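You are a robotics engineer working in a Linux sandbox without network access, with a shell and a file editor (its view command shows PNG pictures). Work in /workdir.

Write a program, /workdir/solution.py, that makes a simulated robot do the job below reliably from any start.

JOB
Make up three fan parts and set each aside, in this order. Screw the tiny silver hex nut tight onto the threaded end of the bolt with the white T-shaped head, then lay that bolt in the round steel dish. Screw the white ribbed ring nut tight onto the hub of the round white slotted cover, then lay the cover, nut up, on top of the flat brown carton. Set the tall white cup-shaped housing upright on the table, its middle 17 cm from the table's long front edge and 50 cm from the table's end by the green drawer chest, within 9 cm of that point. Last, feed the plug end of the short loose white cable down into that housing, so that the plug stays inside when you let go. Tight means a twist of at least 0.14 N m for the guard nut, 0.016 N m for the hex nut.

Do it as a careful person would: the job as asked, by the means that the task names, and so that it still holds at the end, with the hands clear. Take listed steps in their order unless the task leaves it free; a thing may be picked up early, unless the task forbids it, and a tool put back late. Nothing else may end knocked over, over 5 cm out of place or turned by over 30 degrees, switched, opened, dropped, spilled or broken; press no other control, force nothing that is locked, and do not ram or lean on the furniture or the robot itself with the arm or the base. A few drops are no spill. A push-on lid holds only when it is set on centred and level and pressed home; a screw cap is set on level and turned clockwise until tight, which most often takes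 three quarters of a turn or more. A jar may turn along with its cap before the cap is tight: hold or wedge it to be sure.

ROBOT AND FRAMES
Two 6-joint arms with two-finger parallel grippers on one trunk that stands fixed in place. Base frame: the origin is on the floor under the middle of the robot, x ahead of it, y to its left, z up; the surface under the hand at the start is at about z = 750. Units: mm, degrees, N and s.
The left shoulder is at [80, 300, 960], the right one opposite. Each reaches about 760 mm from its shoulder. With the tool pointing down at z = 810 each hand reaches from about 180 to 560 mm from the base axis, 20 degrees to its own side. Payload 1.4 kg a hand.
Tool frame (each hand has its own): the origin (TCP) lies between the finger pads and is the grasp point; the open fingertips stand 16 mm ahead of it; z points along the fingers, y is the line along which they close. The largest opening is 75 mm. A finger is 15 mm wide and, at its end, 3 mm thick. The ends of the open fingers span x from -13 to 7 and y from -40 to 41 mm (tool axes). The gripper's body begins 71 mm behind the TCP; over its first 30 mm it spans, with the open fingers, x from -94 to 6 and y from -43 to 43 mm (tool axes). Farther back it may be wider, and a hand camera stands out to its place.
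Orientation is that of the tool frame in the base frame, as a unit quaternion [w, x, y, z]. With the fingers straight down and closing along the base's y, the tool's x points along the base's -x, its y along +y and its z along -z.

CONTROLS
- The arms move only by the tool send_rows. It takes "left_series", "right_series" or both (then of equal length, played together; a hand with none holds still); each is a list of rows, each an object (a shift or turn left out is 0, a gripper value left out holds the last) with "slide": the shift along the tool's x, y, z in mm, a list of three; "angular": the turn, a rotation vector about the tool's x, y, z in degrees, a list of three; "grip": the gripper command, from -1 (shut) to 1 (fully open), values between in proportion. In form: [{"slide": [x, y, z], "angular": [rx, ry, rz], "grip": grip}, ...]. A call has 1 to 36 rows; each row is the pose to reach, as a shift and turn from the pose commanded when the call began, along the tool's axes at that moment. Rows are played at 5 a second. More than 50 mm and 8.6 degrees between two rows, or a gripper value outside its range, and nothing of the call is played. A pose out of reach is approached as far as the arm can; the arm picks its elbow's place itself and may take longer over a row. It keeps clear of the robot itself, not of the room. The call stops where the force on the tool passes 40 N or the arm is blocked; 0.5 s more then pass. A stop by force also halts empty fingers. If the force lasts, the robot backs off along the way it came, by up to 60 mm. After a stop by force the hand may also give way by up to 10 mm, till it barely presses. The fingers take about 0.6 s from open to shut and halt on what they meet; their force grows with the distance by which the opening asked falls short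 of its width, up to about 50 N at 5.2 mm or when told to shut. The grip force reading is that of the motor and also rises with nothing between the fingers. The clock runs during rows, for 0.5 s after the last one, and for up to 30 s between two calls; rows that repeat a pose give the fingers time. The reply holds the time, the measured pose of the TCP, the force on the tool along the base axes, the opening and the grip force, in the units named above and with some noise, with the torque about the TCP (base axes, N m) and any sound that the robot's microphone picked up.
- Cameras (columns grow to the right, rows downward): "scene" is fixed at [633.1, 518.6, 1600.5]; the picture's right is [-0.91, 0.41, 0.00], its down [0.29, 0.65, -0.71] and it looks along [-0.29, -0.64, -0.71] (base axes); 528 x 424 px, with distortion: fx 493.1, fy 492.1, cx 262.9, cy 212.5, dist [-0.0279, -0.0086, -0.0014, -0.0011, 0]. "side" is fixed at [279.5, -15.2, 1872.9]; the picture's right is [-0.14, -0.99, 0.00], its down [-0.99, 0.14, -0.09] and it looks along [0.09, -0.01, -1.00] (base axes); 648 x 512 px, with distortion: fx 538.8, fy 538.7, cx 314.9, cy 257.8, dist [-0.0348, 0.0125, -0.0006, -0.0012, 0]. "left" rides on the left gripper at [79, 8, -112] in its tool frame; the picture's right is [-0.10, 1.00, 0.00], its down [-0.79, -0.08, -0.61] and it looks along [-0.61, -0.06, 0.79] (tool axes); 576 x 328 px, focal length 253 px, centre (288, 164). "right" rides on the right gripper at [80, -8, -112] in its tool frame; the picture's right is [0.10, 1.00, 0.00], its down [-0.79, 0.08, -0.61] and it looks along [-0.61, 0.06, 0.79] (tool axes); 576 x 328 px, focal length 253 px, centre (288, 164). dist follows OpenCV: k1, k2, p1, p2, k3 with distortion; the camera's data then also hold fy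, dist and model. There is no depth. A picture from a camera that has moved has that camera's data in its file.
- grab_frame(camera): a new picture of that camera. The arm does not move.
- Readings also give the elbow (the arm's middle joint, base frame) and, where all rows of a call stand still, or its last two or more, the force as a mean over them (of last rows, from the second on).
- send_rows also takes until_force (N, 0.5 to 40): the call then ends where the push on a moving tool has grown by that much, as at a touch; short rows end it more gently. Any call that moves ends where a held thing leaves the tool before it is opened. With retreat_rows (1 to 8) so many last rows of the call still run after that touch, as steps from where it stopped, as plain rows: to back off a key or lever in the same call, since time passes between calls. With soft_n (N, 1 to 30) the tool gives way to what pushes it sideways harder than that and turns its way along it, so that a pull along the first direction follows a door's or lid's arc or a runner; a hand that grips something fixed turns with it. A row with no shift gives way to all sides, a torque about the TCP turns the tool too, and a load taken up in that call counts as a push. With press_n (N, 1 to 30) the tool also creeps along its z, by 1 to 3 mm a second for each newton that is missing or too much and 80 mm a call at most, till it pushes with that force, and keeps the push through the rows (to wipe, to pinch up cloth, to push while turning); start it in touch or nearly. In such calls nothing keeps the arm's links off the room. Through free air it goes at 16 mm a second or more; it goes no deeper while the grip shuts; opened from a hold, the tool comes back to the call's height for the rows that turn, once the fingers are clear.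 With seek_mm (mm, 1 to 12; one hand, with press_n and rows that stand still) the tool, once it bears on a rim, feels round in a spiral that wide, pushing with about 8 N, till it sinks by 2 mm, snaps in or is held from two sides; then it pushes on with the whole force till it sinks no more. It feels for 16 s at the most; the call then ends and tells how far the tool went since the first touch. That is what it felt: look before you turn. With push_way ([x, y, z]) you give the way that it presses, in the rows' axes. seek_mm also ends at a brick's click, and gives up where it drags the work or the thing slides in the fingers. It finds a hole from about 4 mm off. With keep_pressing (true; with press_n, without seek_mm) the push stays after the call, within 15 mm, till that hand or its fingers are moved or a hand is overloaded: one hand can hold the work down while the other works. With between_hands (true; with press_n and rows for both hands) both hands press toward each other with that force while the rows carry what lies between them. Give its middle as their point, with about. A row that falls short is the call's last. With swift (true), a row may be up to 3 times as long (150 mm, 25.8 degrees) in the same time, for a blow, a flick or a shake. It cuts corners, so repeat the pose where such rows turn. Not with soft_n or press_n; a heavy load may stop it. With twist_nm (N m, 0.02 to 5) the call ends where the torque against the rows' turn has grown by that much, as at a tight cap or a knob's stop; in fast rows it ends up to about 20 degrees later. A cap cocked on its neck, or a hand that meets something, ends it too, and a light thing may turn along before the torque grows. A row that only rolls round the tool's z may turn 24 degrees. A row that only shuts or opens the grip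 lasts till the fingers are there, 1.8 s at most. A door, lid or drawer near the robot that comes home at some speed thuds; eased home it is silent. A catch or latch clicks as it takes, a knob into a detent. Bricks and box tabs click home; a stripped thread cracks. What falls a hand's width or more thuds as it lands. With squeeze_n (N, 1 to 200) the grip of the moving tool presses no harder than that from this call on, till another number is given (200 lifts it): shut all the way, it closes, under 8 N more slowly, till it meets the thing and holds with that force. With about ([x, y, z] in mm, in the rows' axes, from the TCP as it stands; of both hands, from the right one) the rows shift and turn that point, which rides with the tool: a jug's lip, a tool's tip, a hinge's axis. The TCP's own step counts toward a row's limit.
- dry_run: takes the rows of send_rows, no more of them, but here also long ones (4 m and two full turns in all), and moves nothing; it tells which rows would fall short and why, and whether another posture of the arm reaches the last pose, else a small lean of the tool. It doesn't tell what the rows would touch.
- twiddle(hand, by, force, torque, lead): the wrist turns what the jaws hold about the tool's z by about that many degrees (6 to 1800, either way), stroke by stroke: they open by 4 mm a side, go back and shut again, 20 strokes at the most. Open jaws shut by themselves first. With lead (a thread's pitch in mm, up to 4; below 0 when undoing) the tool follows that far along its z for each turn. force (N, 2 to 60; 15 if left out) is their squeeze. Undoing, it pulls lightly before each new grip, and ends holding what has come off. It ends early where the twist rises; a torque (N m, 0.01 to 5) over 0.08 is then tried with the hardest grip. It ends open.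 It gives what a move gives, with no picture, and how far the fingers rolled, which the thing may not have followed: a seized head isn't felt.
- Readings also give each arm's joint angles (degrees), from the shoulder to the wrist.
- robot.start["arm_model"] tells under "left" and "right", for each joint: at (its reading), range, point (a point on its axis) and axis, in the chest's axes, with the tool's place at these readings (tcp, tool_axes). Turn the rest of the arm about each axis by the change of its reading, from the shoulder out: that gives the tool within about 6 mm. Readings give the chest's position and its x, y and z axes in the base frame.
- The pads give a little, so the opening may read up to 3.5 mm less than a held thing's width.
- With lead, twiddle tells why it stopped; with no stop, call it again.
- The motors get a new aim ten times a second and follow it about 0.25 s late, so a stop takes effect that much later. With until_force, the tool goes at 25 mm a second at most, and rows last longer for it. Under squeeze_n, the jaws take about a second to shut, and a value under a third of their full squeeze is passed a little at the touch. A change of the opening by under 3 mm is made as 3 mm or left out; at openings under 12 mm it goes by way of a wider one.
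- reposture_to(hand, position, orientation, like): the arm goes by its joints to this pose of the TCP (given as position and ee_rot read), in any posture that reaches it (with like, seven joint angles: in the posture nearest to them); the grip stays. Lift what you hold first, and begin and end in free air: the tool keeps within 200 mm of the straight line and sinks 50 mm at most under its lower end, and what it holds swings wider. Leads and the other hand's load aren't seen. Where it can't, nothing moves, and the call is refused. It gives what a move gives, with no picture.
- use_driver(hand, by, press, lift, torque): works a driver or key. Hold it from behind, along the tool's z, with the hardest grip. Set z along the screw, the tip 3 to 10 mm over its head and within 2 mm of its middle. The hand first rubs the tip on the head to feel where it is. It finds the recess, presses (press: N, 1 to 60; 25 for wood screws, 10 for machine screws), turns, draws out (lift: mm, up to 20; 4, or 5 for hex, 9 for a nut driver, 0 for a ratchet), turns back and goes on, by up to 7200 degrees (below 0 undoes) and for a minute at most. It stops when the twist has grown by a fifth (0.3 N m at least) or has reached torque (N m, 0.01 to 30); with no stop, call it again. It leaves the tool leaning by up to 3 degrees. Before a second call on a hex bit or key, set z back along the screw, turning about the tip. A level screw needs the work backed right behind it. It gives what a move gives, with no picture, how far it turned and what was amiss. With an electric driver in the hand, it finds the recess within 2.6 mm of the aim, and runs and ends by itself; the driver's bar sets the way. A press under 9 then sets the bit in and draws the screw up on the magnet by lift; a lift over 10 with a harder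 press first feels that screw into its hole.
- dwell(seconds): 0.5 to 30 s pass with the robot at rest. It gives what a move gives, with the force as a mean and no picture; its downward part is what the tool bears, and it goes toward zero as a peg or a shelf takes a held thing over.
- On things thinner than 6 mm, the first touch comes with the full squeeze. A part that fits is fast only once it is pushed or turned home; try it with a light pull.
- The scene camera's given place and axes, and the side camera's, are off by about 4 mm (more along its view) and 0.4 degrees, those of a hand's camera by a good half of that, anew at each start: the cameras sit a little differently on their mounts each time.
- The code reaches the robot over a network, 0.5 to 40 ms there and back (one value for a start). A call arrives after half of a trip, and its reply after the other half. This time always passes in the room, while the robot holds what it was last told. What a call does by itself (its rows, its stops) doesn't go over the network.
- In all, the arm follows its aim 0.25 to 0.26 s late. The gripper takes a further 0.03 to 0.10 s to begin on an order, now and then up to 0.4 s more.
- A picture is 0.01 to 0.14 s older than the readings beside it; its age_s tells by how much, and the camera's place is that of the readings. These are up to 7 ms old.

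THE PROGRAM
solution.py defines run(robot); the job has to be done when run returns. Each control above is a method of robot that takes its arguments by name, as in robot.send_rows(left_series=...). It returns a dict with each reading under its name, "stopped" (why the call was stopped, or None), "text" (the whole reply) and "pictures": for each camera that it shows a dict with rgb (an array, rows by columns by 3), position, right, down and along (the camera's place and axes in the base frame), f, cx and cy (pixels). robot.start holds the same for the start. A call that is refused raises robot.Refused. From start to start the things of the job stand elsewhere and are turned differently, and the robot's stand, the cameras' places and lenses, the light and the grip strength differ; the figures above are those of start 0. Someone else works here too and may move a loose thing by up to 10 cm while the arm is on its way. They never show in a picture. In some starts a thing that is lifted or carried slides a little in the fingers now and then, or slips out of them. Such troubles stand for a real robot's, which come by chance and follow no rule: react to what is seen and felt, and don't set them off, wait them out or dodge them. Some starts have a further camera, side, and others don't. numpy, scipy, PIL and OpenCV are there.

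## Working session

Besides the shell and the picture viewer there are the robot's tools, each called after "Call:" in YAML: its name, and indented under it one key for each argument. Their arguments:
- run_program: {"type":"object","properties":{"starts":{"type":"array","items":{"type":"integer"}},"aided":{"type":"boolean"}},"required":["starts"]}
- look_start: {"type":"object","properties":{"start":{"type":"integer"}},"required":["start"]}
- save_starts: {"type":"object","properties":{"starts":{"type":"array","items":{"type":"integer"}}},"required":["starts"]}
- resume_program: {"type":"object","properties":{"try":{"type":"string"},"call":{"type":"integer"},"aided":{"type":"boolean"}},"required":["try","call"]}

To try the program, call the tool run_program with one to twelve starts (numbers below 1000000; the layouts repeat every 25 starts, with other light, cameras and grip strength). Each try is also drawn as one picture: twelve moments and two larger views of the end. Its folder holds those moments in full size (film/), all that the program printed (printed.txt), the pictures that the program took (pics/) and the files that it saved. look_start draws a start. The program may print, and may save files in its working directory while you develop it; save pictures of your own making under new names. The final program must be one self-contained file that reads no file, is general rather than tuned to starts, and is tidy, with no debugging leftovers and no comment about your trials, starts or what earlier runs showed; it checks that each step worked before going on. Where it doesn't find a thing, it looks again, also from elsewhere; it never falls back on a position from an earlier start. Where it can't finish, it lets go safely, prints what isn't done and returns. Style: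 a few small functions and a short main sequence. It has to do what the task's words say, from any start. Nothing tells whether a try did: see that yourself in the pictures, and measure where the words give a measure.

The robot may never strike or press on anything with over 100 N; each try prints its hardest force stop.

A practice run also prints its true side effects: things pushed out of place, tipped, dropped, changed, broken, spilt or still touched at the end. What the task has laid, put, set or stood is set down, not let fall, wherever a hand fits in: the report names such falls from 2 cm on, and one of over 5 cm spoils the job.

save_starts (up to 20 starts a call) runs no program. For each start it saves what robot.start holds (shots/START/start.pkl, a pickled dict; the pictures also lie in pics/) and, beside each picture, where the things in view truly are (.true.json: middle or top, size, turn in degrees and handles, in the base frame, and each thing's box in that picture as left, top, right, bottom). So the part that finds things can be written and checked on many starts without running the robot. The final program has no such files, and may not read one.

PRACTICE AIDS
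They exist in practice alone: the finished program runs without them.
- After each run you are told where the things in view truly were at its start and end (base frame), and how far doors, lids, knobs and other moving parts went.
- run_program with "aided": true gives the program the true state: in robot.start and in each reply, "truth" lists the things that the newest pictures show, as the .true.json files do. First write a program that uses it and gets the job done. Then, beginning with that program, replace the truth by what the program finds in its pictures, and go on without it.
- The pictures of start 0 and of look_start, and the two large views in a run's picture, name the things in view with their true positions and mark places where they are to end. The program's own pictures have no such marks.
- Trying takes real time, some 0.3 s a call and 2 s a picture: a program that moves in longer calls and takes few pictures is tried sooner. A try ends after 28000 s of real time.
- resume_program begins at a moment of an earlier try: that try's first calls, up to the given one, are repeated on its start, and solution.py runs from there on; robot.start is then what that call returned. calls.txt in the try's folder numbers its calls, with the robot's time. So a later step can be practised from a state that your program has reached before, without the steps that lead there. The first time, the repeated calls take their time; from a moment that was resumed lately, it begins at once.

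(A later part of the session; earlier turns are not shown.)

View /workdir/v/a.png

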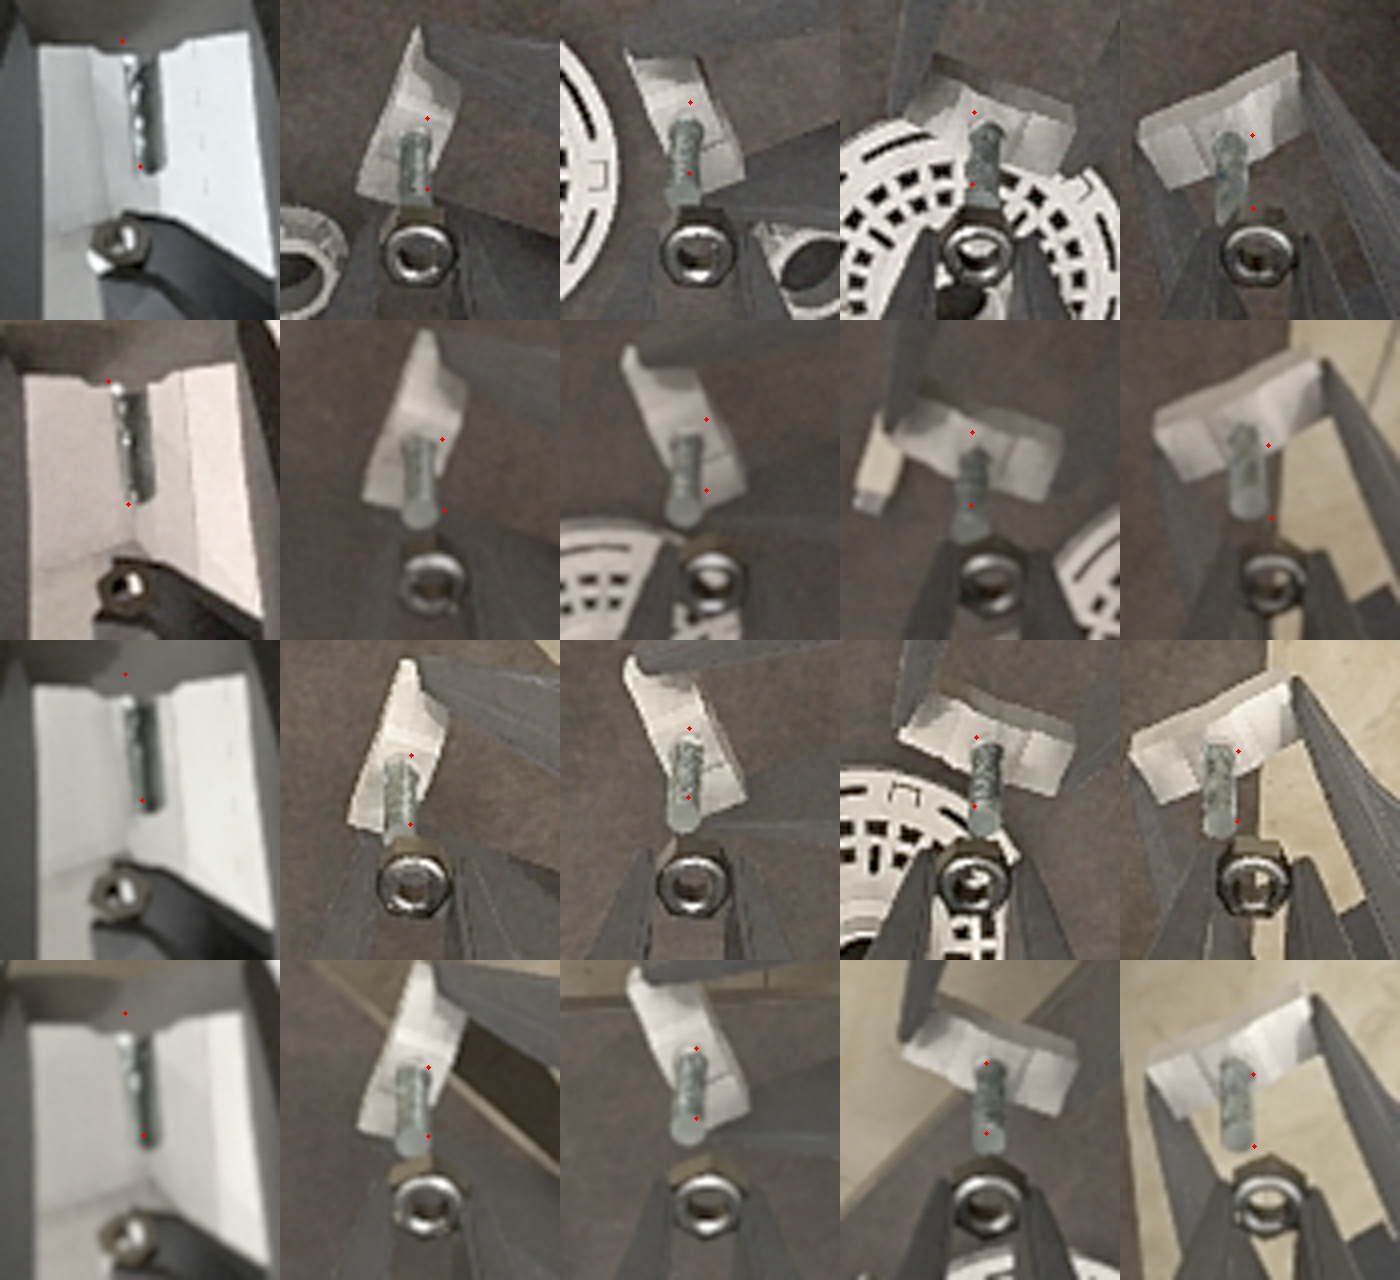

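```bash
cd /workdir; ls; ls dev runs; cat dev/core.py
```

```text
dev
mont.py
pics
runs
shots
solution.py
start0
v
dev:
an1.py
an2.py
an3.py
an4.py
an5.py
anch.pkl
arm2.py
ba_004_start0.pkl
ba_004_start2.pkl
ba_004_start5.pkl
base0.py
build.py
cal_007_start0.pkl
cal_007_start19.pkl
cal_007_start3.pkl
cal_007_start34.pkl
cal_007_start6.pkl
cal_007_start7.pkl
core.py
e1.py
e2.py
e3.py
e4.py
e5.py
e6.py
e7.py
e8.py
e9.py
kin.py
lib.py
lr.sh
off.py
pics.py
plot.py
see.py
t1.py
t2.py
t3.py
t4.py
t5.py
t6.py
t7.py
t8.py
wrap.py

runs:
003_start0
004_start0
004_start2
004_start5
005_start0
006_start0
007_start0
007_start19
007_start3
007_start34
007_start6
007_start7
008_start0
008_start3
009_start0
009_start19
009_start2
010_start19
011_start19
012_start19
013_start19
014_start19
015_start19
016_start19
017_start19
018_start19
019_start19
020_start19
021_start0
021_start10
021_start23
021_start5
from collections import namedtuple
from itertools import combinations

import cv2
import numpy as np
from scipy.optimize import least_squares
from scipy.spatial.transform import Rotation

TABLE = 750.0
UP = np.array([0.0, 0.0, 1.0])
JOINTS = [0, 1, 3, 4, 5, 6]


class Trouble(Exception):
    """A step did not work out."""


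# ---------------------------------------------------------------- poses

def turn(degrees):
    return cv2.Rodrigues(np.radians(np.asarray(degrees, float)))[0]


def turn_vector(matrix):
    return Rotation.from_matrix(matrix).as_rotvec(degrees=True)


def pose(position=(0, 0, 0), axes=np.eye(3)):
    matrix = np.eye(4)
    matrix[:3, :3], matrix[:3, 3] = axes, position
    return matrix


def small_pose(six):
    return pose(six[:3], turn(six[3:]))


def apply(frame, points):
    return np.asarray(points, float) @ frame[:3, :3].T + frame[:3, 3]


def gap(goal, now):
    """Shift (mm) and turn (degrees) from one pose to another, in base axes."""
    return np.r_[goal[:3, 3] - now[:3, 3], turn_vector(goal[:3, :3] @ now[:3, :3].T)]


def shifted(frame, by):
    return pose(by) @ frame


def heading(degrees):
    return np.array([np.cos(np.radians(degrees)), np.sin(np.radians(degrees)), 0.0])


def bearing(vector):
    return np.degrees(np.arctan2(vector[1], vector[0]))


def downward(yaw, ahead=0.0, aside=0.0):
    """Tool axes with the camera looking along yaw and the fingers leaning ahead and to the left."""
    return turn([0, 0, yaw]) @ turn([aside, -ahead, 0]) @ np.diag([-1.0, 1.0, -1.0])


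inverse, norm = np.linalg.inv, np.linalg.norm


# ---------------------------------------------------------------- arms

class Arm:
    """One arm: its kinematics as read, their measured errors, and its moves (in true poses)."""

    # joint zeros, joint sag, base shift and tilt, tool shift and tilt
    ERROR_SPREAD = np.array([1, 1.5, 2, 4, 3, 4, .01, 1, 1, 2, 2, 1, 15, 15, 10, .4, .4, .01, 4, 4, 4, .4, .4, .01])
    WIGGLE = np.array([1, 1, -1, 1, 1, 1.0])

    def __init__(self, robot, name):
        self.robot, self.name, self.side = robot, name, 1 if name == "left" else -1
        model, chest = robot.start["arm_model"][name], np.array(robot.start["chest position"])
        self.zero, self.limits, self.axes = (np.array(model[key])[JOINTS] for key in ("at", "range", "axis"))
        self.axes /= norm(self.axes, axis=1, keepdims=True)
        self.points = np.array(model["point"])[JOINTS] + chest
        self.home = pose(model["tcp"] + chest, Rotation.from_matrix(np.transpose(model["tool_axes"])).as_matrix())
        self.errors = np.zeros(len(self.ERROR_SPREAD))
        self.fixes = []
        self.note(robot.start)
        self.aim = self.reading
        self.given_mount = inverse(self.reading) @ camera_pose(robot.start["pictures"][name])
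        self.mount = self.given_mount

    def chain(self, angles):
        """The tool's pose, and each joint's axis and a point on it."""
        frame, axes, points = np.eye(4), [], []
        for axis, point, angle in zip(self.axes, self.points, angles - self.zero):
            axes.append(frame[:3, :3] @ axis)
            points.append(apply(frame, point))
            spin = turn(axis * angle)
            frame = frame @ pose(point - spin @ point, spin)
        return frame @ self.home, np.array(axes), np.array(points)

    def true_pose(self, angles, errors=None):
        zeros, sag, base, tool = np.split(self.errors if errors is None else errors, 4)
        frame, axes, points = self.chain(angles)
        lever = np.cross(axes, apply(frame, [-35, 0, -120]) - points)[:, 2] / 300
        foot = pose(self.points[0])
        return foot @ small_pose(base) @ inverse(foot) @ self.chain(angles + zeros + sag * lever)[0] @ small_pose(tool)

    def solve(self, goal, seed=None, margin=4.0, as_read=False):
        """Joint angles for a pose, or None where it is out of reach."""
        angles, weights = np.array(self.angles if seed is None else seed), np.array([1, 1, 1, 4, 4, 4.0])
        for _ in range(40):
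            frame, axes, points = self.chain(angles)
            miss = gap(goal, frame if as_read else self.true_pose(angles)) * weights
            if abs(miss).max() < 0.03:
                return angles
            rates = np.c_[np.radians(np.cross(axes, frame[:3, 3] - points)), axes].T * weights[:, None]
            step = np.linalg.solve(rates.T @ rates + 0.02 * np.eye(6), rates.T @ miss)
            angles = np.clip(angles + step * min(1, 25 / abs(step).max()), *(self.limits + [margin, -margin]).T)
        return None

    def note(self, reply):
        w, x, y, z = reply[self.name + "_ee_rot"]
        self.reading = pose(reply[self.name + "_position"], Rotation.from_quat([x, y, z, w]).as_matrix())
        self.angles = np.array(reply[self.name + "_joint angles"])[JOINTS]
        self.angles = self.angles_at(self.reading)
        self.opening, self.force = reply[self.name + "_grip_width"], np.array(reply[self.name + "_ft_force"])
        self.reply = reply

    def angles_at(self, reading):
        angles = self.solve(reading, margin=-5, as_read=True)
        return self.angles if angles is None else angles

    @property
    def tool(self):
        return self.true_pose(self.angles)

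    def play(self, postures, openings=None, **options):
        """Send the joints through these postures, one a row. Returns why it stopped early, if it did."""
        for first in range(0, len(postures), 36):
            aims = [self.chain(angles)[0] for angles in postures[first:first + 36]]
            steps = [inverse(self.aim) @ aim for aim in aims]
            rows = [{"slide": s[:3, 3].tolist(), "angular": turn_vector(s[:3, :3]).tolist()} for s in steps]
            if openings is not None:
                for row, opening in zip(rows, np.broadcast_to(openings, len(postures))[first:]):
                    row["grip"] = float(np.clip(opening / 37.5 - 1, -1, 1))
            self.note(self.robot.send_rows(**{self.name + "_series": rows}, **options))
            self.aim = self.reading if self.reply["stopped"] else aims[-1]
            if self.reply["stopped"]:
                return self.reply["stopped"]
        return None

    def between(self, start, end, pace=40.0):
        """Postures along a joint move, each within a row's reach of the one before."""
        count = 1
        while True:
            postures = np.linspace(start, end, count + 1)
            frames = [self.chain(angles)[0] for angles in postures]
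            steps = np.array([gap(a, b) for a, b in zip(frames, frames[1:])])
            excess = max(norm(steps[:, :3], axis=1).max() / pace, norm(steps[:, 3:], axis=1).max() / 8)
            if excess <= 1:
                return list(postures[1:])
            count = max(count + 1, int(count * excess))

    def reach(self, goal, seed=None):
        angles = self.solve(goal, seed)
        if angles is None:
            raise Trouble(f"the {self.name} arm can't reach {goal[:3, 3].round()}")
        return angles

    def line(self, goal, pace=30.0, about=(0, 0, 0)):
        """Postures that take a point of the tool along a straight line, from the present aim to the goal."""
        postures, offset = [self.angles_at(self.aim)], pose(about)
        start = self.true_pose(postures[0]) @ offset
        way = gap(goal @ offset, start)
        count = int(max(norm(way[:3]) / pace, norm(way[3:]) / 6)) + 1
        for part in np.arange(1, count + 1) / count:
            frame = pose(start[:3, 3] + part * way[:3], turn(part * way[3:]) @ start[:3, :3])
            postures.append(self.reach(frame @ inverse(offset), postures[-1]))
        return postures[1:]

    def trace(self, frames):
        postures = [self.angles_at(self.aim)]
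        for frame in frames:
            postures.append(self.reach(frame, postures[-1]))
        return postures[1:]

    def glide(self, goal, pace=30.0, opening=None, **options):
        postures = self.line(goal, pace)
        return self.play(postures + postures[-1:] * 2, opening, **options)

    def grip(self, opening, **options):
        self.play([self.angles_at(self.aim)] * 5, opening, **options)

    def settle(self, goal, tolerance=1.5, tries=4):
        """Come to rest at a pose nearby. Returns how far off the tool is."""
        angles = self.reach(goal)
        for _ in range(tries):
            self.play(self.between(self.angles_at(self.aim), angles) + self.wiggle(angles))
            miss = norm(gap(goal, self.tool)[:3])
            if miss < tolerance:
                break
        return miss

    def wiggle(self, angles, size=1.2, rows=12):
        """A fading to and fro about a posture, which leaves the joints' friction at rest in its middle."""
        return [angles + self.WIGGLE * size * (1 - k / rows) * (-1) ** k for k in range(rows + 1)]

    def swing(self, angles, opening=None):
        stop = self.play(self.between(self.angles_at(self.aim), angles) + [angles] * 2, opening)
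        if stop:
            raise Trouble(f"the {self.name} arm was stopped: {stop}")

    def fit_errors(self):
        """Fit the errors to the camera poses that were measured, trusting the newest most."""
        def misfit(errors):
            misses = np.array([gap(seen, self.true_pose(angles, errors) @ self.mount) for angles, seen in self.fixes])
            misses[-1] *= 4
            return np.r_[(misses / SLACK).ravel(), errors / self.ERROR_SPREAD]
        self.errors = least_squares(misfit, self.errors, x_scale=self.ERROR_SPREAD, max_nfev=4).x


# ---------------------------------------------------------------- pictures

def camera_pose(picture):
    axes = np.transpose([picture["right"], picture["down"], picture["along"]])
    return pose(picture["position"], Rotation.from_matrix(axes).as_matrix())


class View:
    """A picture of a hand camera, with the best known pose of that camera."""

    # corners of a finger in tool axes, y counted from its gripping face
    FINGER = np.array([[7, 0, 16], [7, 3, 16], [-3, 0, 16], [7, 21, -45], [7, 25, -62], [7, 0, -62], [-50, 0, -35.0]])

    def __init__(self, arm):
        picture = arm.robot.grab_frame(camera=arm.name)["pictures"][arm.name]
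        self.arm, self.rgb = arm, np.asarray(picture["rgb"], np.uint8)
        self.focal, self.centre = picture["f"], np.array([picture["cx"], picture["cy"]]) - 0.5
        self.angles = arm.angles_at(camera_pose(picture) @ inverse(arm.given_mount))
        self.camera = arm.true_pose(self.angles) @ arm.mount
        self.grey = self.rgb.mean(2, dtype=np.float32)
        self.clear = np.ones(self.grey.shape, np.uint8)
        self.clear[240:] = 0
        for side in (1, -1):
            corners = self.pixels((self.FINGER + [0, arm.opening / 2, 0]) * [1, side, 1], arm.mount)
            outline = cv2.convexHull(np.int32(corners.round()))
            cv2.fillConvexPoly(self.clear, outline, 0)
            cv2.polylines(self.clear, [outline], True, 0, 5)
        palest = np.float32(self.rgb.min(2))
        self.white = np.float32(np.clip((palest / np.percentile(palest[self.clear > 0], 30) - 1) / 2, 0, 1))

    def pixels(self, points, camera=None):
        local = apply(inverse(self.camera if camera is None else camera), points)
        return self.centre + self.focal * local[..., :2] / np.maximum(local[..., 2:], 1e-3)

    def rays(self, pixels):
        """Directions of pixels in the camera's axes."""
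        flat = (np.asarray(pixels) - self.centre) / self.focal
        return np.concatenate([flat, np.ones_like(flat[..., :1])], -1)

    def ground(self, pixels, height=TABLE):
        return meet_level(self.camera, self.rays(pixels), height)

    def sample(self, points, image=None, steepness=0.5):
        """What the picture shows at a grid of points, and which of them it shows well."""
        places = np.float32(np.clip(self.pixels(points), -99, 9999))
        values = cv2.remap(self.white if image is None else image, places, None, cv2.INTER_LINEAR)
        offsets = self.camera[:3, 3] - points
        steep = offsets[..., 2] > steepness * norm(offsets, axis=-1)
        return values, (cv2.remap(self.clear, places, None, cv2.INTER_NEAREST) > 0) & steep


def meet_level(cameras, rays, height=TABLE):
    """Where rays (in camera axes) meet a level plane."""
    rays = np.einsum("...ij,...j->...i", cameras[..., :3, :3], rays)
    return cameras[..., :3, 3] + rays * (height - cameras[..., 2:3, 3]) / rays[..., 2:]


def level_grid(centre, half, step, height=TABLE):
    """Points of a level raster: columns run along x, rows along y."""
    xs, ys = (np.arange(-h, h + step / 2, step) + c for c, h in zip(centre, np.broadcast_to(half, 2)))
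    return np.dstack([*np.meshgrid(xs, ys), np.full((len(ys), len(xs)), height)])


def on_grid(grid, cells):
    """The points at (column, row) cells of a raster."""
    cells = np.asarray(cells, float)
    return grid[0, 0] + cells[..., :1] * (grid[0, 1] - grid[0, 0]) + cells[..., 1:] * (grid[1, 0] - grid[0, 0])


def peak(scores):
    """The best score, and its (column, row) to a fraction of a cell."""
    _, best, _, (x, y) = cv2.minMaxLoc(scores)
    if not (0 < x < scores.shape[1] - 1 and 0 < y < scores.shape[0] - 1):
        return best, np.array([x, y], float)
    before, after = scores[[y, y - 1], [x - 1, x]], scores[[y, y + 1], [x + 1, x]]
    return best, [x, y] + (after - before) / (2 * (2 * best - before - after) + 1e-9)


# ---------------------------------------------------------------- calibration on the table's grain

GRAIN_GRID = level_grid((500, -50), (340, 500), 1.25)


def grain(view):
    """The fine mottling of the bare table seen from above, and where it is seen."""
    shade, seen = view.sample(GRAIN_GRID, np.log(view.grey + 10))
    if seen.sum() < 500:
        return np.zeros_like(shade), np.zeros_like(seen)
    bright = seen & (shade > np.percentile(shade[seen], 35) + 0.5)
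    seen &= cv2.dilate(np.uint8(bright), np.ones((9, 9))) == 0
    weight = np.float32(seen)
    fine, coarse = (cv2.GaussianBlur(shade * weight, (0, 0), s) / (cv2.GaussianBlur(weight, (0, 0), s) + 1e-4) for s in (1.1, 5))
    return np.clip(fine - coarse, -0.06, 0.06) * weight, seen


def match_grain(first, second, search, half=18, spacing=26):
    """Points of the table that show the same grain in two top views."""
    cover = [cv2.blur(np.float32(seen), (2 * half + 1,) * 2) for _, seen in (first, second)]
    pairs = []
    for y, x in np.argwhere(((cover[0] > 0.8) & (cover[1] > 0.6))[::spacing, ::spacing]) * spacing:
        if min(x, y) < half or y + half >= len(cover[0]) or x + half >= len(cover[0].T):
            continue
        left, top = max(0, x - half - search), max(0, y - half - search)
        area = second[0][top:y + half + search + 1, left:x + half + search + 1]
        patch = first[0][y - half:y + half + 1, x - half:x + half + 1]
        score, cell = peak(cv2.matchTemplate(area, patch, cv2.TM_CCOEFF_NORMED))
        if score > 0.45:
            pairs.append([(x, y), cell + (left + half, top + half)])
    pairs = np.float32(pairs).reshape(-1, 2, 2)
    agree = np.zeros(len(pairs), bool)
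    if len(pairs) >= 6:
        fit, votes = cv2.estimateAffine2D(pairs[:, 0].copy(), pairs[:, 1].copy(), ransacReprojThreshold=1 + search / 20)
        if fit is not None and votes.sum() >= 6 and abs(fit[:, :2] - np.eye(2)).max() < 0.3:
            agree = votes.ravel() > 0
    return on_grid(GRAIN_GRID, pairs[agree, 0]), on_grid(GRAIN_GRID, pairs[agree, 1])


def robust_fit(misfit, start, data, scale, rounds=8):
    """Least squares in which the first `data` misfits count less the farther they are beyond `scale`."""
    values = np.array(start, float)
    for count in range(rounds):
        misses = misfit(values)
        if count % 4 == 0:
            rates = np.transpose([misfit(values + step) - misses for step in np.eye(len(values)) * 1e-3]) / 1e-3
        weights = np.ones(len(misses))
        weights[:data] = 1 / (1 + (misses[:data] / max(scale, 3 * np.median(abs(misses[:data])))) ** 2)
        values -= np.linalg.solve(rates.T * weights @ rates, rates.T @ (weights * misses))
    return values


SLACK = np.array([0.7, 0.7, 0.7, 0.15, 0.15, 0.15])


def calibrate(arms, views):
    """Find the arms' errors that make all views agree on the table's grain. Returns a map of that grain."""
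    def cameras(values):
        errors = dict(zip(arms, values[:48].reshape(2, -1) * Arm.ERROR_SPREAD))
        return np.array([view.arm.true_pose(view.angles, errors[view.arm]) @ view.arm.mount @ small_pose(slack * SLACK)
                         for view, slack in zip(views, values[48:].reshape(-1, 6))])

    def misfit(values):
        points = meet_level(cameras(values)[owners], rays)
        return np.r_[(points[0] - points[1])[:, :2].ravel() / 0.5, values]

    values = np.zeros(48 + 6 * len(views))
    for search in (45, 10, 4):
        grains, owners, rays = [grain(view) for view in views], [], []
        for pair in combinations(range(len(views)), 2):
            points = match_grain(grains[pair[0]], grains[pair[1]], search, spacing=36)
            owners += [pair] * len(points[0])
            rays += zip(*(views[k].rays(views[k].pixels(p)) for k, p in zip(pair, points)))
        if len(owners) < 100:
            raise Trouble("the table shows too little grain to calibrate on")
        owners, rays = np.transpose(owners), np.swapaxes(rays, 0, 1)
        values = robust_fit(misfit, values, 2 * owners.shape[1], 1.0)
        for view, camera in zip(views, cameras(values)):
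            view.camera = camera
    for arm, errors in zip(arms, values[:48].reshape(2, -1)):
        arm.errors = errors * Arm.ERROR_SPREAD
        arm.fixes = [(view.angles, view.camera) for view in views if view.arm is arm]
    shades, seen = np.swapaxes([grain(view) for view in views], 0, 1)
    return np.float32(shades.sum(0) / np.maximum(seen.sum(0), 1)), seen.any(0)


def locate(view, table_grain):
    """Correct a view's camera pose, and the errors of its arm, by the grain of the table."""
    for search in (8, 3):
        seen, known = match_grain(grain(view), table_grain, search, half=14, spacing=14)
        if len(seen) < 12:
            return False
        rays, start = view.rays(view.pixels(seen)), view.camera
        def misfit(six):
            return np.r_[(meet_level(start @ small_pose(six), rays) - known)[:, :2].ravel() / 0.4, six / SLACK / 3]
        view.camera = start @ small_pose(robust_fit(misfit, np.zeros(6), 2 * len(seen), 1.0))
    view.arm.fixes.append((view.angles, view.camera))
    view.arm.fit_errors()
    return True


def fingertip(view, corner):
    """The pixel of a dark finger's tip against a bright background."""
    expected = view.pixels(corner, view.arm.mount)
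    patch = cv2.resize(cv2.getRectSubPix(view.grey, (24, 24), tuple(expected)), None, fx=8, fy=8, interpolation=cv2.INTER_CUBIC)
    dark, bright = np.percentile(patch, [3, 90])
    rows, columns = np.nonzero(patch < (dark + bright) / 2)
    return expected + (np.array([columns[rows < rows.min() + 12].mean(), rows.min()]) + 0.5) / 8 - 12


def sight_fingers(arm):
    """Find where the camera truly sits on the hand, from the fingertips seen against the wall."""
    corners, pixels = [], []
    for opening in (75, 50, 25):
        arm.grip(opening)
        view = View(arm)
        for side in (1, -1):
            corners.append([6.5, side * (arm.opening / 2 + 1.75), 16])
            pixels.append(fingertip(view, corners[-1]))
    def misfit(shift):
        return np.r_[(view.pixels(corners, pose(shift) @ arm.given_mount) - pixels).ravel() / 0.5, shift / 2.5]
    shift = robust_fit(misfit, np.zeros(3), 12, 2.0)
    log('mount', shift, misfit(shift)[:12] * .5)  #DEV
    arm.mount = pose(shift) @ arm.given_mount
    arm.grip(75)
```

```bash
cd /workdir; cat dev/see.py; cat dev/e9.py; cat dev/wrap.py dev/build.py dev/off.py
```

```text
# ---------------------------------------------------------------- finding things

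def band(value, low, high):
    return (low < value) & (value < high)


def bolt_shape(x, y, radius, angle):
    head = (abs(y) < 16.5) & band(x + 0.15 * abs(y), -4.5, 7.5)
    return np.maximum(head, 0.6 * ((abs(y) < 2.7) & band(x, 0, 37)))


def hex_nut_shape(x, y, radius, angle):
    return 0.8 * ((radius > 2.6) & (radius * np.cos(np.radians((angle + 30) % 60 - 30)) < 5))


def ring_nut_shape(x, y, radius, angle):
    ribs = band(radius, 13.5, 23.5) & (radius * abs(np.sin(np.radians((angle + 22.5) % 45 - 22.5))) < 1.2)
    return np.maximum(band(radius, 13.5, 18) | ribs, 0.5 * band(radius, 13.5, 23))


def cover_shape(x, y, radius, angle):
    slots = band(radius, 31.5, 36.5) | band(radius, 39.5, 44.5) | band(radius, 51.5, 54.5)
    return (radius < 59.5) * (1 - 0.55 * slots - 0.3 * (radius < 22))


def dish_shape(x, y, radius, angle):
    return 0.5 * (radius < 59) + 0.15 * band(radius, 55, 59)


Kind = namedtuple("Kind", "name shape height half step period least")
BOLT = Kind("bolt", bolt_shape, 761, 42, 1.0, 360, 0.6)
HEX_NUT = Kind("hex nut", hex_nut_shape, 754.7, 12, 0.5, 60, 0.55)
RING_NUT = Kind("ring nut", ring_nut_shape, 763.5, 32, 1.0, 45, 0.6)
COVER = Kind("cover", cover_shape, 762, 46, 1.5, 1, 0.55)
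DISH = Kind("dish", dish_shape, 768, 72, 2.0, 1, 0.6)

WORK_AREA = (500, -50), (330, 480)


def top_view(views, grid, image=lambda view: view.white, rank=0.5, steepness=0.5):
    """What most of the views show at the points of a raster, and how many show each."""
    samples = [view.sample(grid, image(view), steepness) for view in views]
    counts = np.sum([seen for _, seen in samples], 0)
    ordered = np.sort([np.where(seen, values, np.inf) for values, seen in samples], 0)
    middle = np.take_along_axis(ordered, np.int32(rank * np.maximum(counts - 1, 0) + 0.25)[None], 0)[0]
    return np.float32(np.where(counts > 0, middle, 0)), counts


def template(kind, yaw, step):
    cells = np.ceil(kind.half / step)
    fine = (np.arange(6 * cells + 3) - 3 * cells - 1) * step / 3
    x, y, _ = np.moveaxis(np.dstack([*np.meshgrid(fine, fine), np.zeros((len(fine),) * 2)]) @ turn([0, 0, yaw]), 2, 0)
    shade = np.float32(kind.shape(x, y, np.hypot(x, y), np.degrees(np.arctan2(y, x))))
    return cv2.GaussianBlur(shade, (0, 0), 2.1 / step)[1::3, 1::3].copy()


def best_match(kind, views, centre, half, step, yaws):
    grid = level_grid(centre[:2], np.add(half, kind.half), step, kind.height)
    image, _ = top_view(views, grid)
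    matches = []
    for yaw in yaws:
        pattern = template(kind, yaw, step)
        likeness = cv2.matchTemplate(image, pattern, cv2.TM_CCOEFF_NORMED)
        strength = cv2.matchTemplate(image, pattern, cv2.TM_CCOEFF) / (pattern.var() * pattern.size)
        score, cell = peak(likeness * np.clip(strength / 0.35, 0, 1))
        matches.append((score, yaw, on_grid(grid, cell + len(pattern) // 2)))
    return max(matches, key=lambda match: match[0])


def find(kind, views, centre=WORK_AREA[0], half=WORK_AREA[1]):
    """The pose of a thing that lies in this part of the table, or None."""
    _, yaw, place = best_match(kind, views, centre, half, kind.step, np.arange(0, kind.period, 10))
    score, yaw, place = best_match(kind, views, place, 4, kind.step / 2, yaw + np.arange(-9, 10, 1.5) * (kind.period > 1))
    log(kind.name, place, yaw, round(score, 2))  #DEV
    return pose(place, turn([0, 0, yaw])) if score > kind.least else None
SURVEY=[(300,300,965,0,0,0),(250,330,965,-85,0,0),(330,130,965,-90,0,10),(260,110,965,-10,0,0),(340,160,965,60,0,-10),(430,140,965,10,15,-15),(420,330,965,-80,0,20),(200,150,965,-40,0,10),
 (280,200,920,-25,0,35),(250,130,920,-40,0,-35),(400,60,965,-120,0,50),(400,60,965,45,0,-50),(220,100,955,-60,-15,0),(400,200,1040,-15,25,0)]
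def park(A): A.swing(A.reach(pose([230,A.side*420,965],downward(A.side*30))))
def begin(robot):
    L,R=Arm(robot,'left'),Arm(robot,'right');V=[]
    for A in (L,R):
        A.swing(A.reach(shifted(A.tool,[0,0,80])))
        A.swing(A.reach(pose([480,A.side*300,1000],downward(0,60))))
        sight_fingers(A);park(A)
    for A in (R,L):
        s=A.side
        for x,y,z,yaw,ah,asd in SURVEY:
            q=A.solve(pose([x,s*y,z],downward(s*yaw,ah,s*asd)))
            if q is None: log('unreach',x,y,z);continue
            A.swing(q);V.append(View(A))
        park(A)
    t=time.time();G=calibrate([L,R],V);log(time.time()-t)
    for A in (L,R): log(A.errors[6:12],A.errors[12:15],A.errors[18:24],np.std([gap(c,A.true_pose(q)@A.mount) for q,c in A.fixes],0))
    return L,R,V,G
def yaw_of(T): return bearing(T[:3,0])
def look(A,G,kind,T,grasp,h=45):
    for k in range(3):
        g=grasp(T);A.swing(A.reach(shifted(g,[0,0,h])));v=View(A);c=v.camera;ok=locate(v,G);log('loc',ok,gap(v.camera,c))
        N=find(kind,[v],T[:3,3],110)
        if N is None: raise Trouble('lost')
        d=norm(gap(N,T)[:3]);T=N
        if d<6:return T
def run(robot):
    L,R,V,G=begin(robot)
    B,N=find(BOLT,V),find(HEX_NUT,V)
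    gb=lambda T:pose([*T[:2,3],TABLE+16+2],downward(yaw_of(T)))@pose([-2,0,0])
    L.swing(L.reach(shifted(gb(B),[0,0,130])))
    B=look(L,G,BOLT,B,gb,65)
    L.grip(52);log('settle',L.settle(shifted(gb(B),[0,0,4])))
    L.glide(shifted(gb(B),[0,0,-4]),3)
    L.grip(0);View(L);log('bolt',L.opening,gap(gb(B),L.tool),tr('wing bolt'));Bin=inverse(L.tool)@B
    c=lambda:apply(L.tool@Bin,[14.5,0,-6]);off=c()-tr('wing bolt')[0];log(off)
    L.glide(shifted(gb(B),[0,0,120]))
    L.swing(L.reach(pose([300,200,940],downward(-50,30))));View(L);log('err',c()-off-tr('wing bolt')[0])
    def gn(T):
        y=yaw_of(T);y=30+(y+30-30+30)%60-30
        return pose([*T[:2,3],TABLE+16],downward(y))@pose([-2.5,0,0])
    R.swing(R.reach(shifted(gn(N),[0,0,130])))
    N=look(R,G,HEX_NUT,N,gn,30)
    R.grip(26);log('settle',R.settle(shifted(gn(N),[0,0,3]),1.2))
    for dz in(-5,-9,-13):
        log(R.glide(shifted(gn(N),[0,0,dz]),3),gap(gn(N),R.tool),R.force)
    R.grip(0);v=View(R);log('nut',R.opening,gap(gn(N),R.tool));locate(v,G);log('nut',gap(gn(N),R.tool))
    M=find(HEX_NUT,[v],N[:3,3],10)
    R.glide(shifted(gn(N),[0,0,100]));View(R)
    R.swing(R.reach(pose([270,-200,965],downward(35))))
    HL=pose([260,-120,880],downward(-64,80))
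    L.swing(L.reach(HL));View(L);log('err',c()-off-tr('wing bolt')[0],tr('wing bolt'))
    tip=apply(L.tool@Bin,[36,0,-8]);ax=L.tool[:3,:3]@[-.9945,0,.1045]
    def nutpose(h,roll=0,tip=tip,N=(2.5,0,16)):
        z=-ax;x=-heading(42);x=x-z*(x@z);x/=norm(x)
        return pose(tip+ax*h,np.c_[x,np.cross(z,x),z]@turn([0,0,roll]))@inverse(pose(N))
    W=[]
    for r in(0,45,90,-45):
        R.swing(R.reach(nutpose(24,r)));W+=[View(L),View(R)];log(tr('hex nut'))
    pickle.dump(([(v.rgb,v.camera,v.focal,v.centre) for v in W],R.mount,L.mount,tip,ax),open('v.pkl','wb'))

# ---- development wrapper: record / replay
import pickle, os, time, zlib, sys
np.set_printoptions(precision=2, suppress=True, linewidth=170)
class Rec:
    def __init__(s, robot, replay=None, upto=0):
        s.robot=robot; s.calls=[]; s.old=None; s.upto=upto; s.n=0
        s.Refused=getattr(robot,'Refused',Exception)
        if replay:
            s.start,s.old=pickle.load(open(replay,'rb'))
        else: s.start=robot.start
        s.last=s.start; s.truth={}
    def __getattr__(s,name):
        def call(**kw):
            if s.old is not None and s.n<s.upto:
                n,k,d=s.old[s.n]
                assert n==name,('replay diverged',s.n,n,name)
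            else:
                if s.robot is None: raise SystemExit('end of replay')
                d=getattr(s.robot,name)(**kw)
            s.n+=1; s.calls.append((name,kw,d))
            if 'time' in d: s.last=d
            for t in d.get('truth',[]) or []: s.truth[t['name']]=t
            return d
        return call
    def save(s): pickle.dump((s.start,s.calls),open('rec.pkl','wb'))
OUT=None; REC=None
def log(*a):
    print(f'[{REC.n} {REC.last["time"]:.0f}s]',*a,file=OUT,flush=True)
def tr(name):
    t=REC.truth.get(name)
    return None if t is None else (t.get('centre',t.get('top')),t.get('yaw'),t.get('tilt'))
_main=run
def run(robot):
    global OUT,REC
    OUT=open('out.txt','w') if robot is not None else sys.stdout
    REC=Rec(robot,*REPLAY)
    try: _main(REC)
    finally:
        if robot is not None: REC.save()
import sys
# build.py part1,part2 [run upto]
parts=sys.argv[1].split(',')
rep=(f'/workdir/runs/{sys.argv[2]}/rec.pkl',int(sys.argv[3])) if len(sys.argv)>2 else ()
src='\n\n'.join(open(f'/workdir/dev/{p}.py').read() for p in parts)+f'\nREPLAY={rep!r}\n'+open('/workdir/dev/wrap.py').read()
open('/workdir/solution.py','w').write(src)
"offline helpers"
import pickle,types,sys,time,os
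sys.path.append('/workdir');from mont import mont
def load(parts):
    g={'log':print}
    exec('\n'.join(open(f'/workdir/dev/{p}.py').read() for p in parts.split(',')),g);g['np'].set_printoptions(precision=2,suppress=True,linewidth=170);return g
def replay_views(g,run,upto=None):
    start,calls=pickle.load(open(f'/workdir/runs/{run}/rec.pkl','rb'))
    r=types.SimpleNamespace(start=start);A={n:g['Arm'](r,n) for n in('left','right')};V=[];T={}
    for t in start.get('truth',[]):T[t['name']]=t
    for i,(name,kw,d) in enumerate(calls[:upto]):
        for t in d.get('truth',[]):T[t['name']]=t
        if 'time' in d:
            for a in A.values():a.note(d)
        if name=='grab_frame' and kw['camera'] in A:
            r.grab_frame=lambda camera:d;v=g['View'](A[kw['camera']]);v.truth=dict(T);v.call=i;v.opening=v.arm.opening;V.append(v)
    return A,V
def survey(g,run):
    A,V=replay_views(g,run,38)
    e,cams,G=pickle.load(open(f'/workdir/dev/cal_{run}.pkl','rb'))
    for v,c in zip(V,cams):v.camera=c
    return A,V
RUNS=['007_start0','007_start3','007_start6','007_start7','007_start19','007_start34']
```

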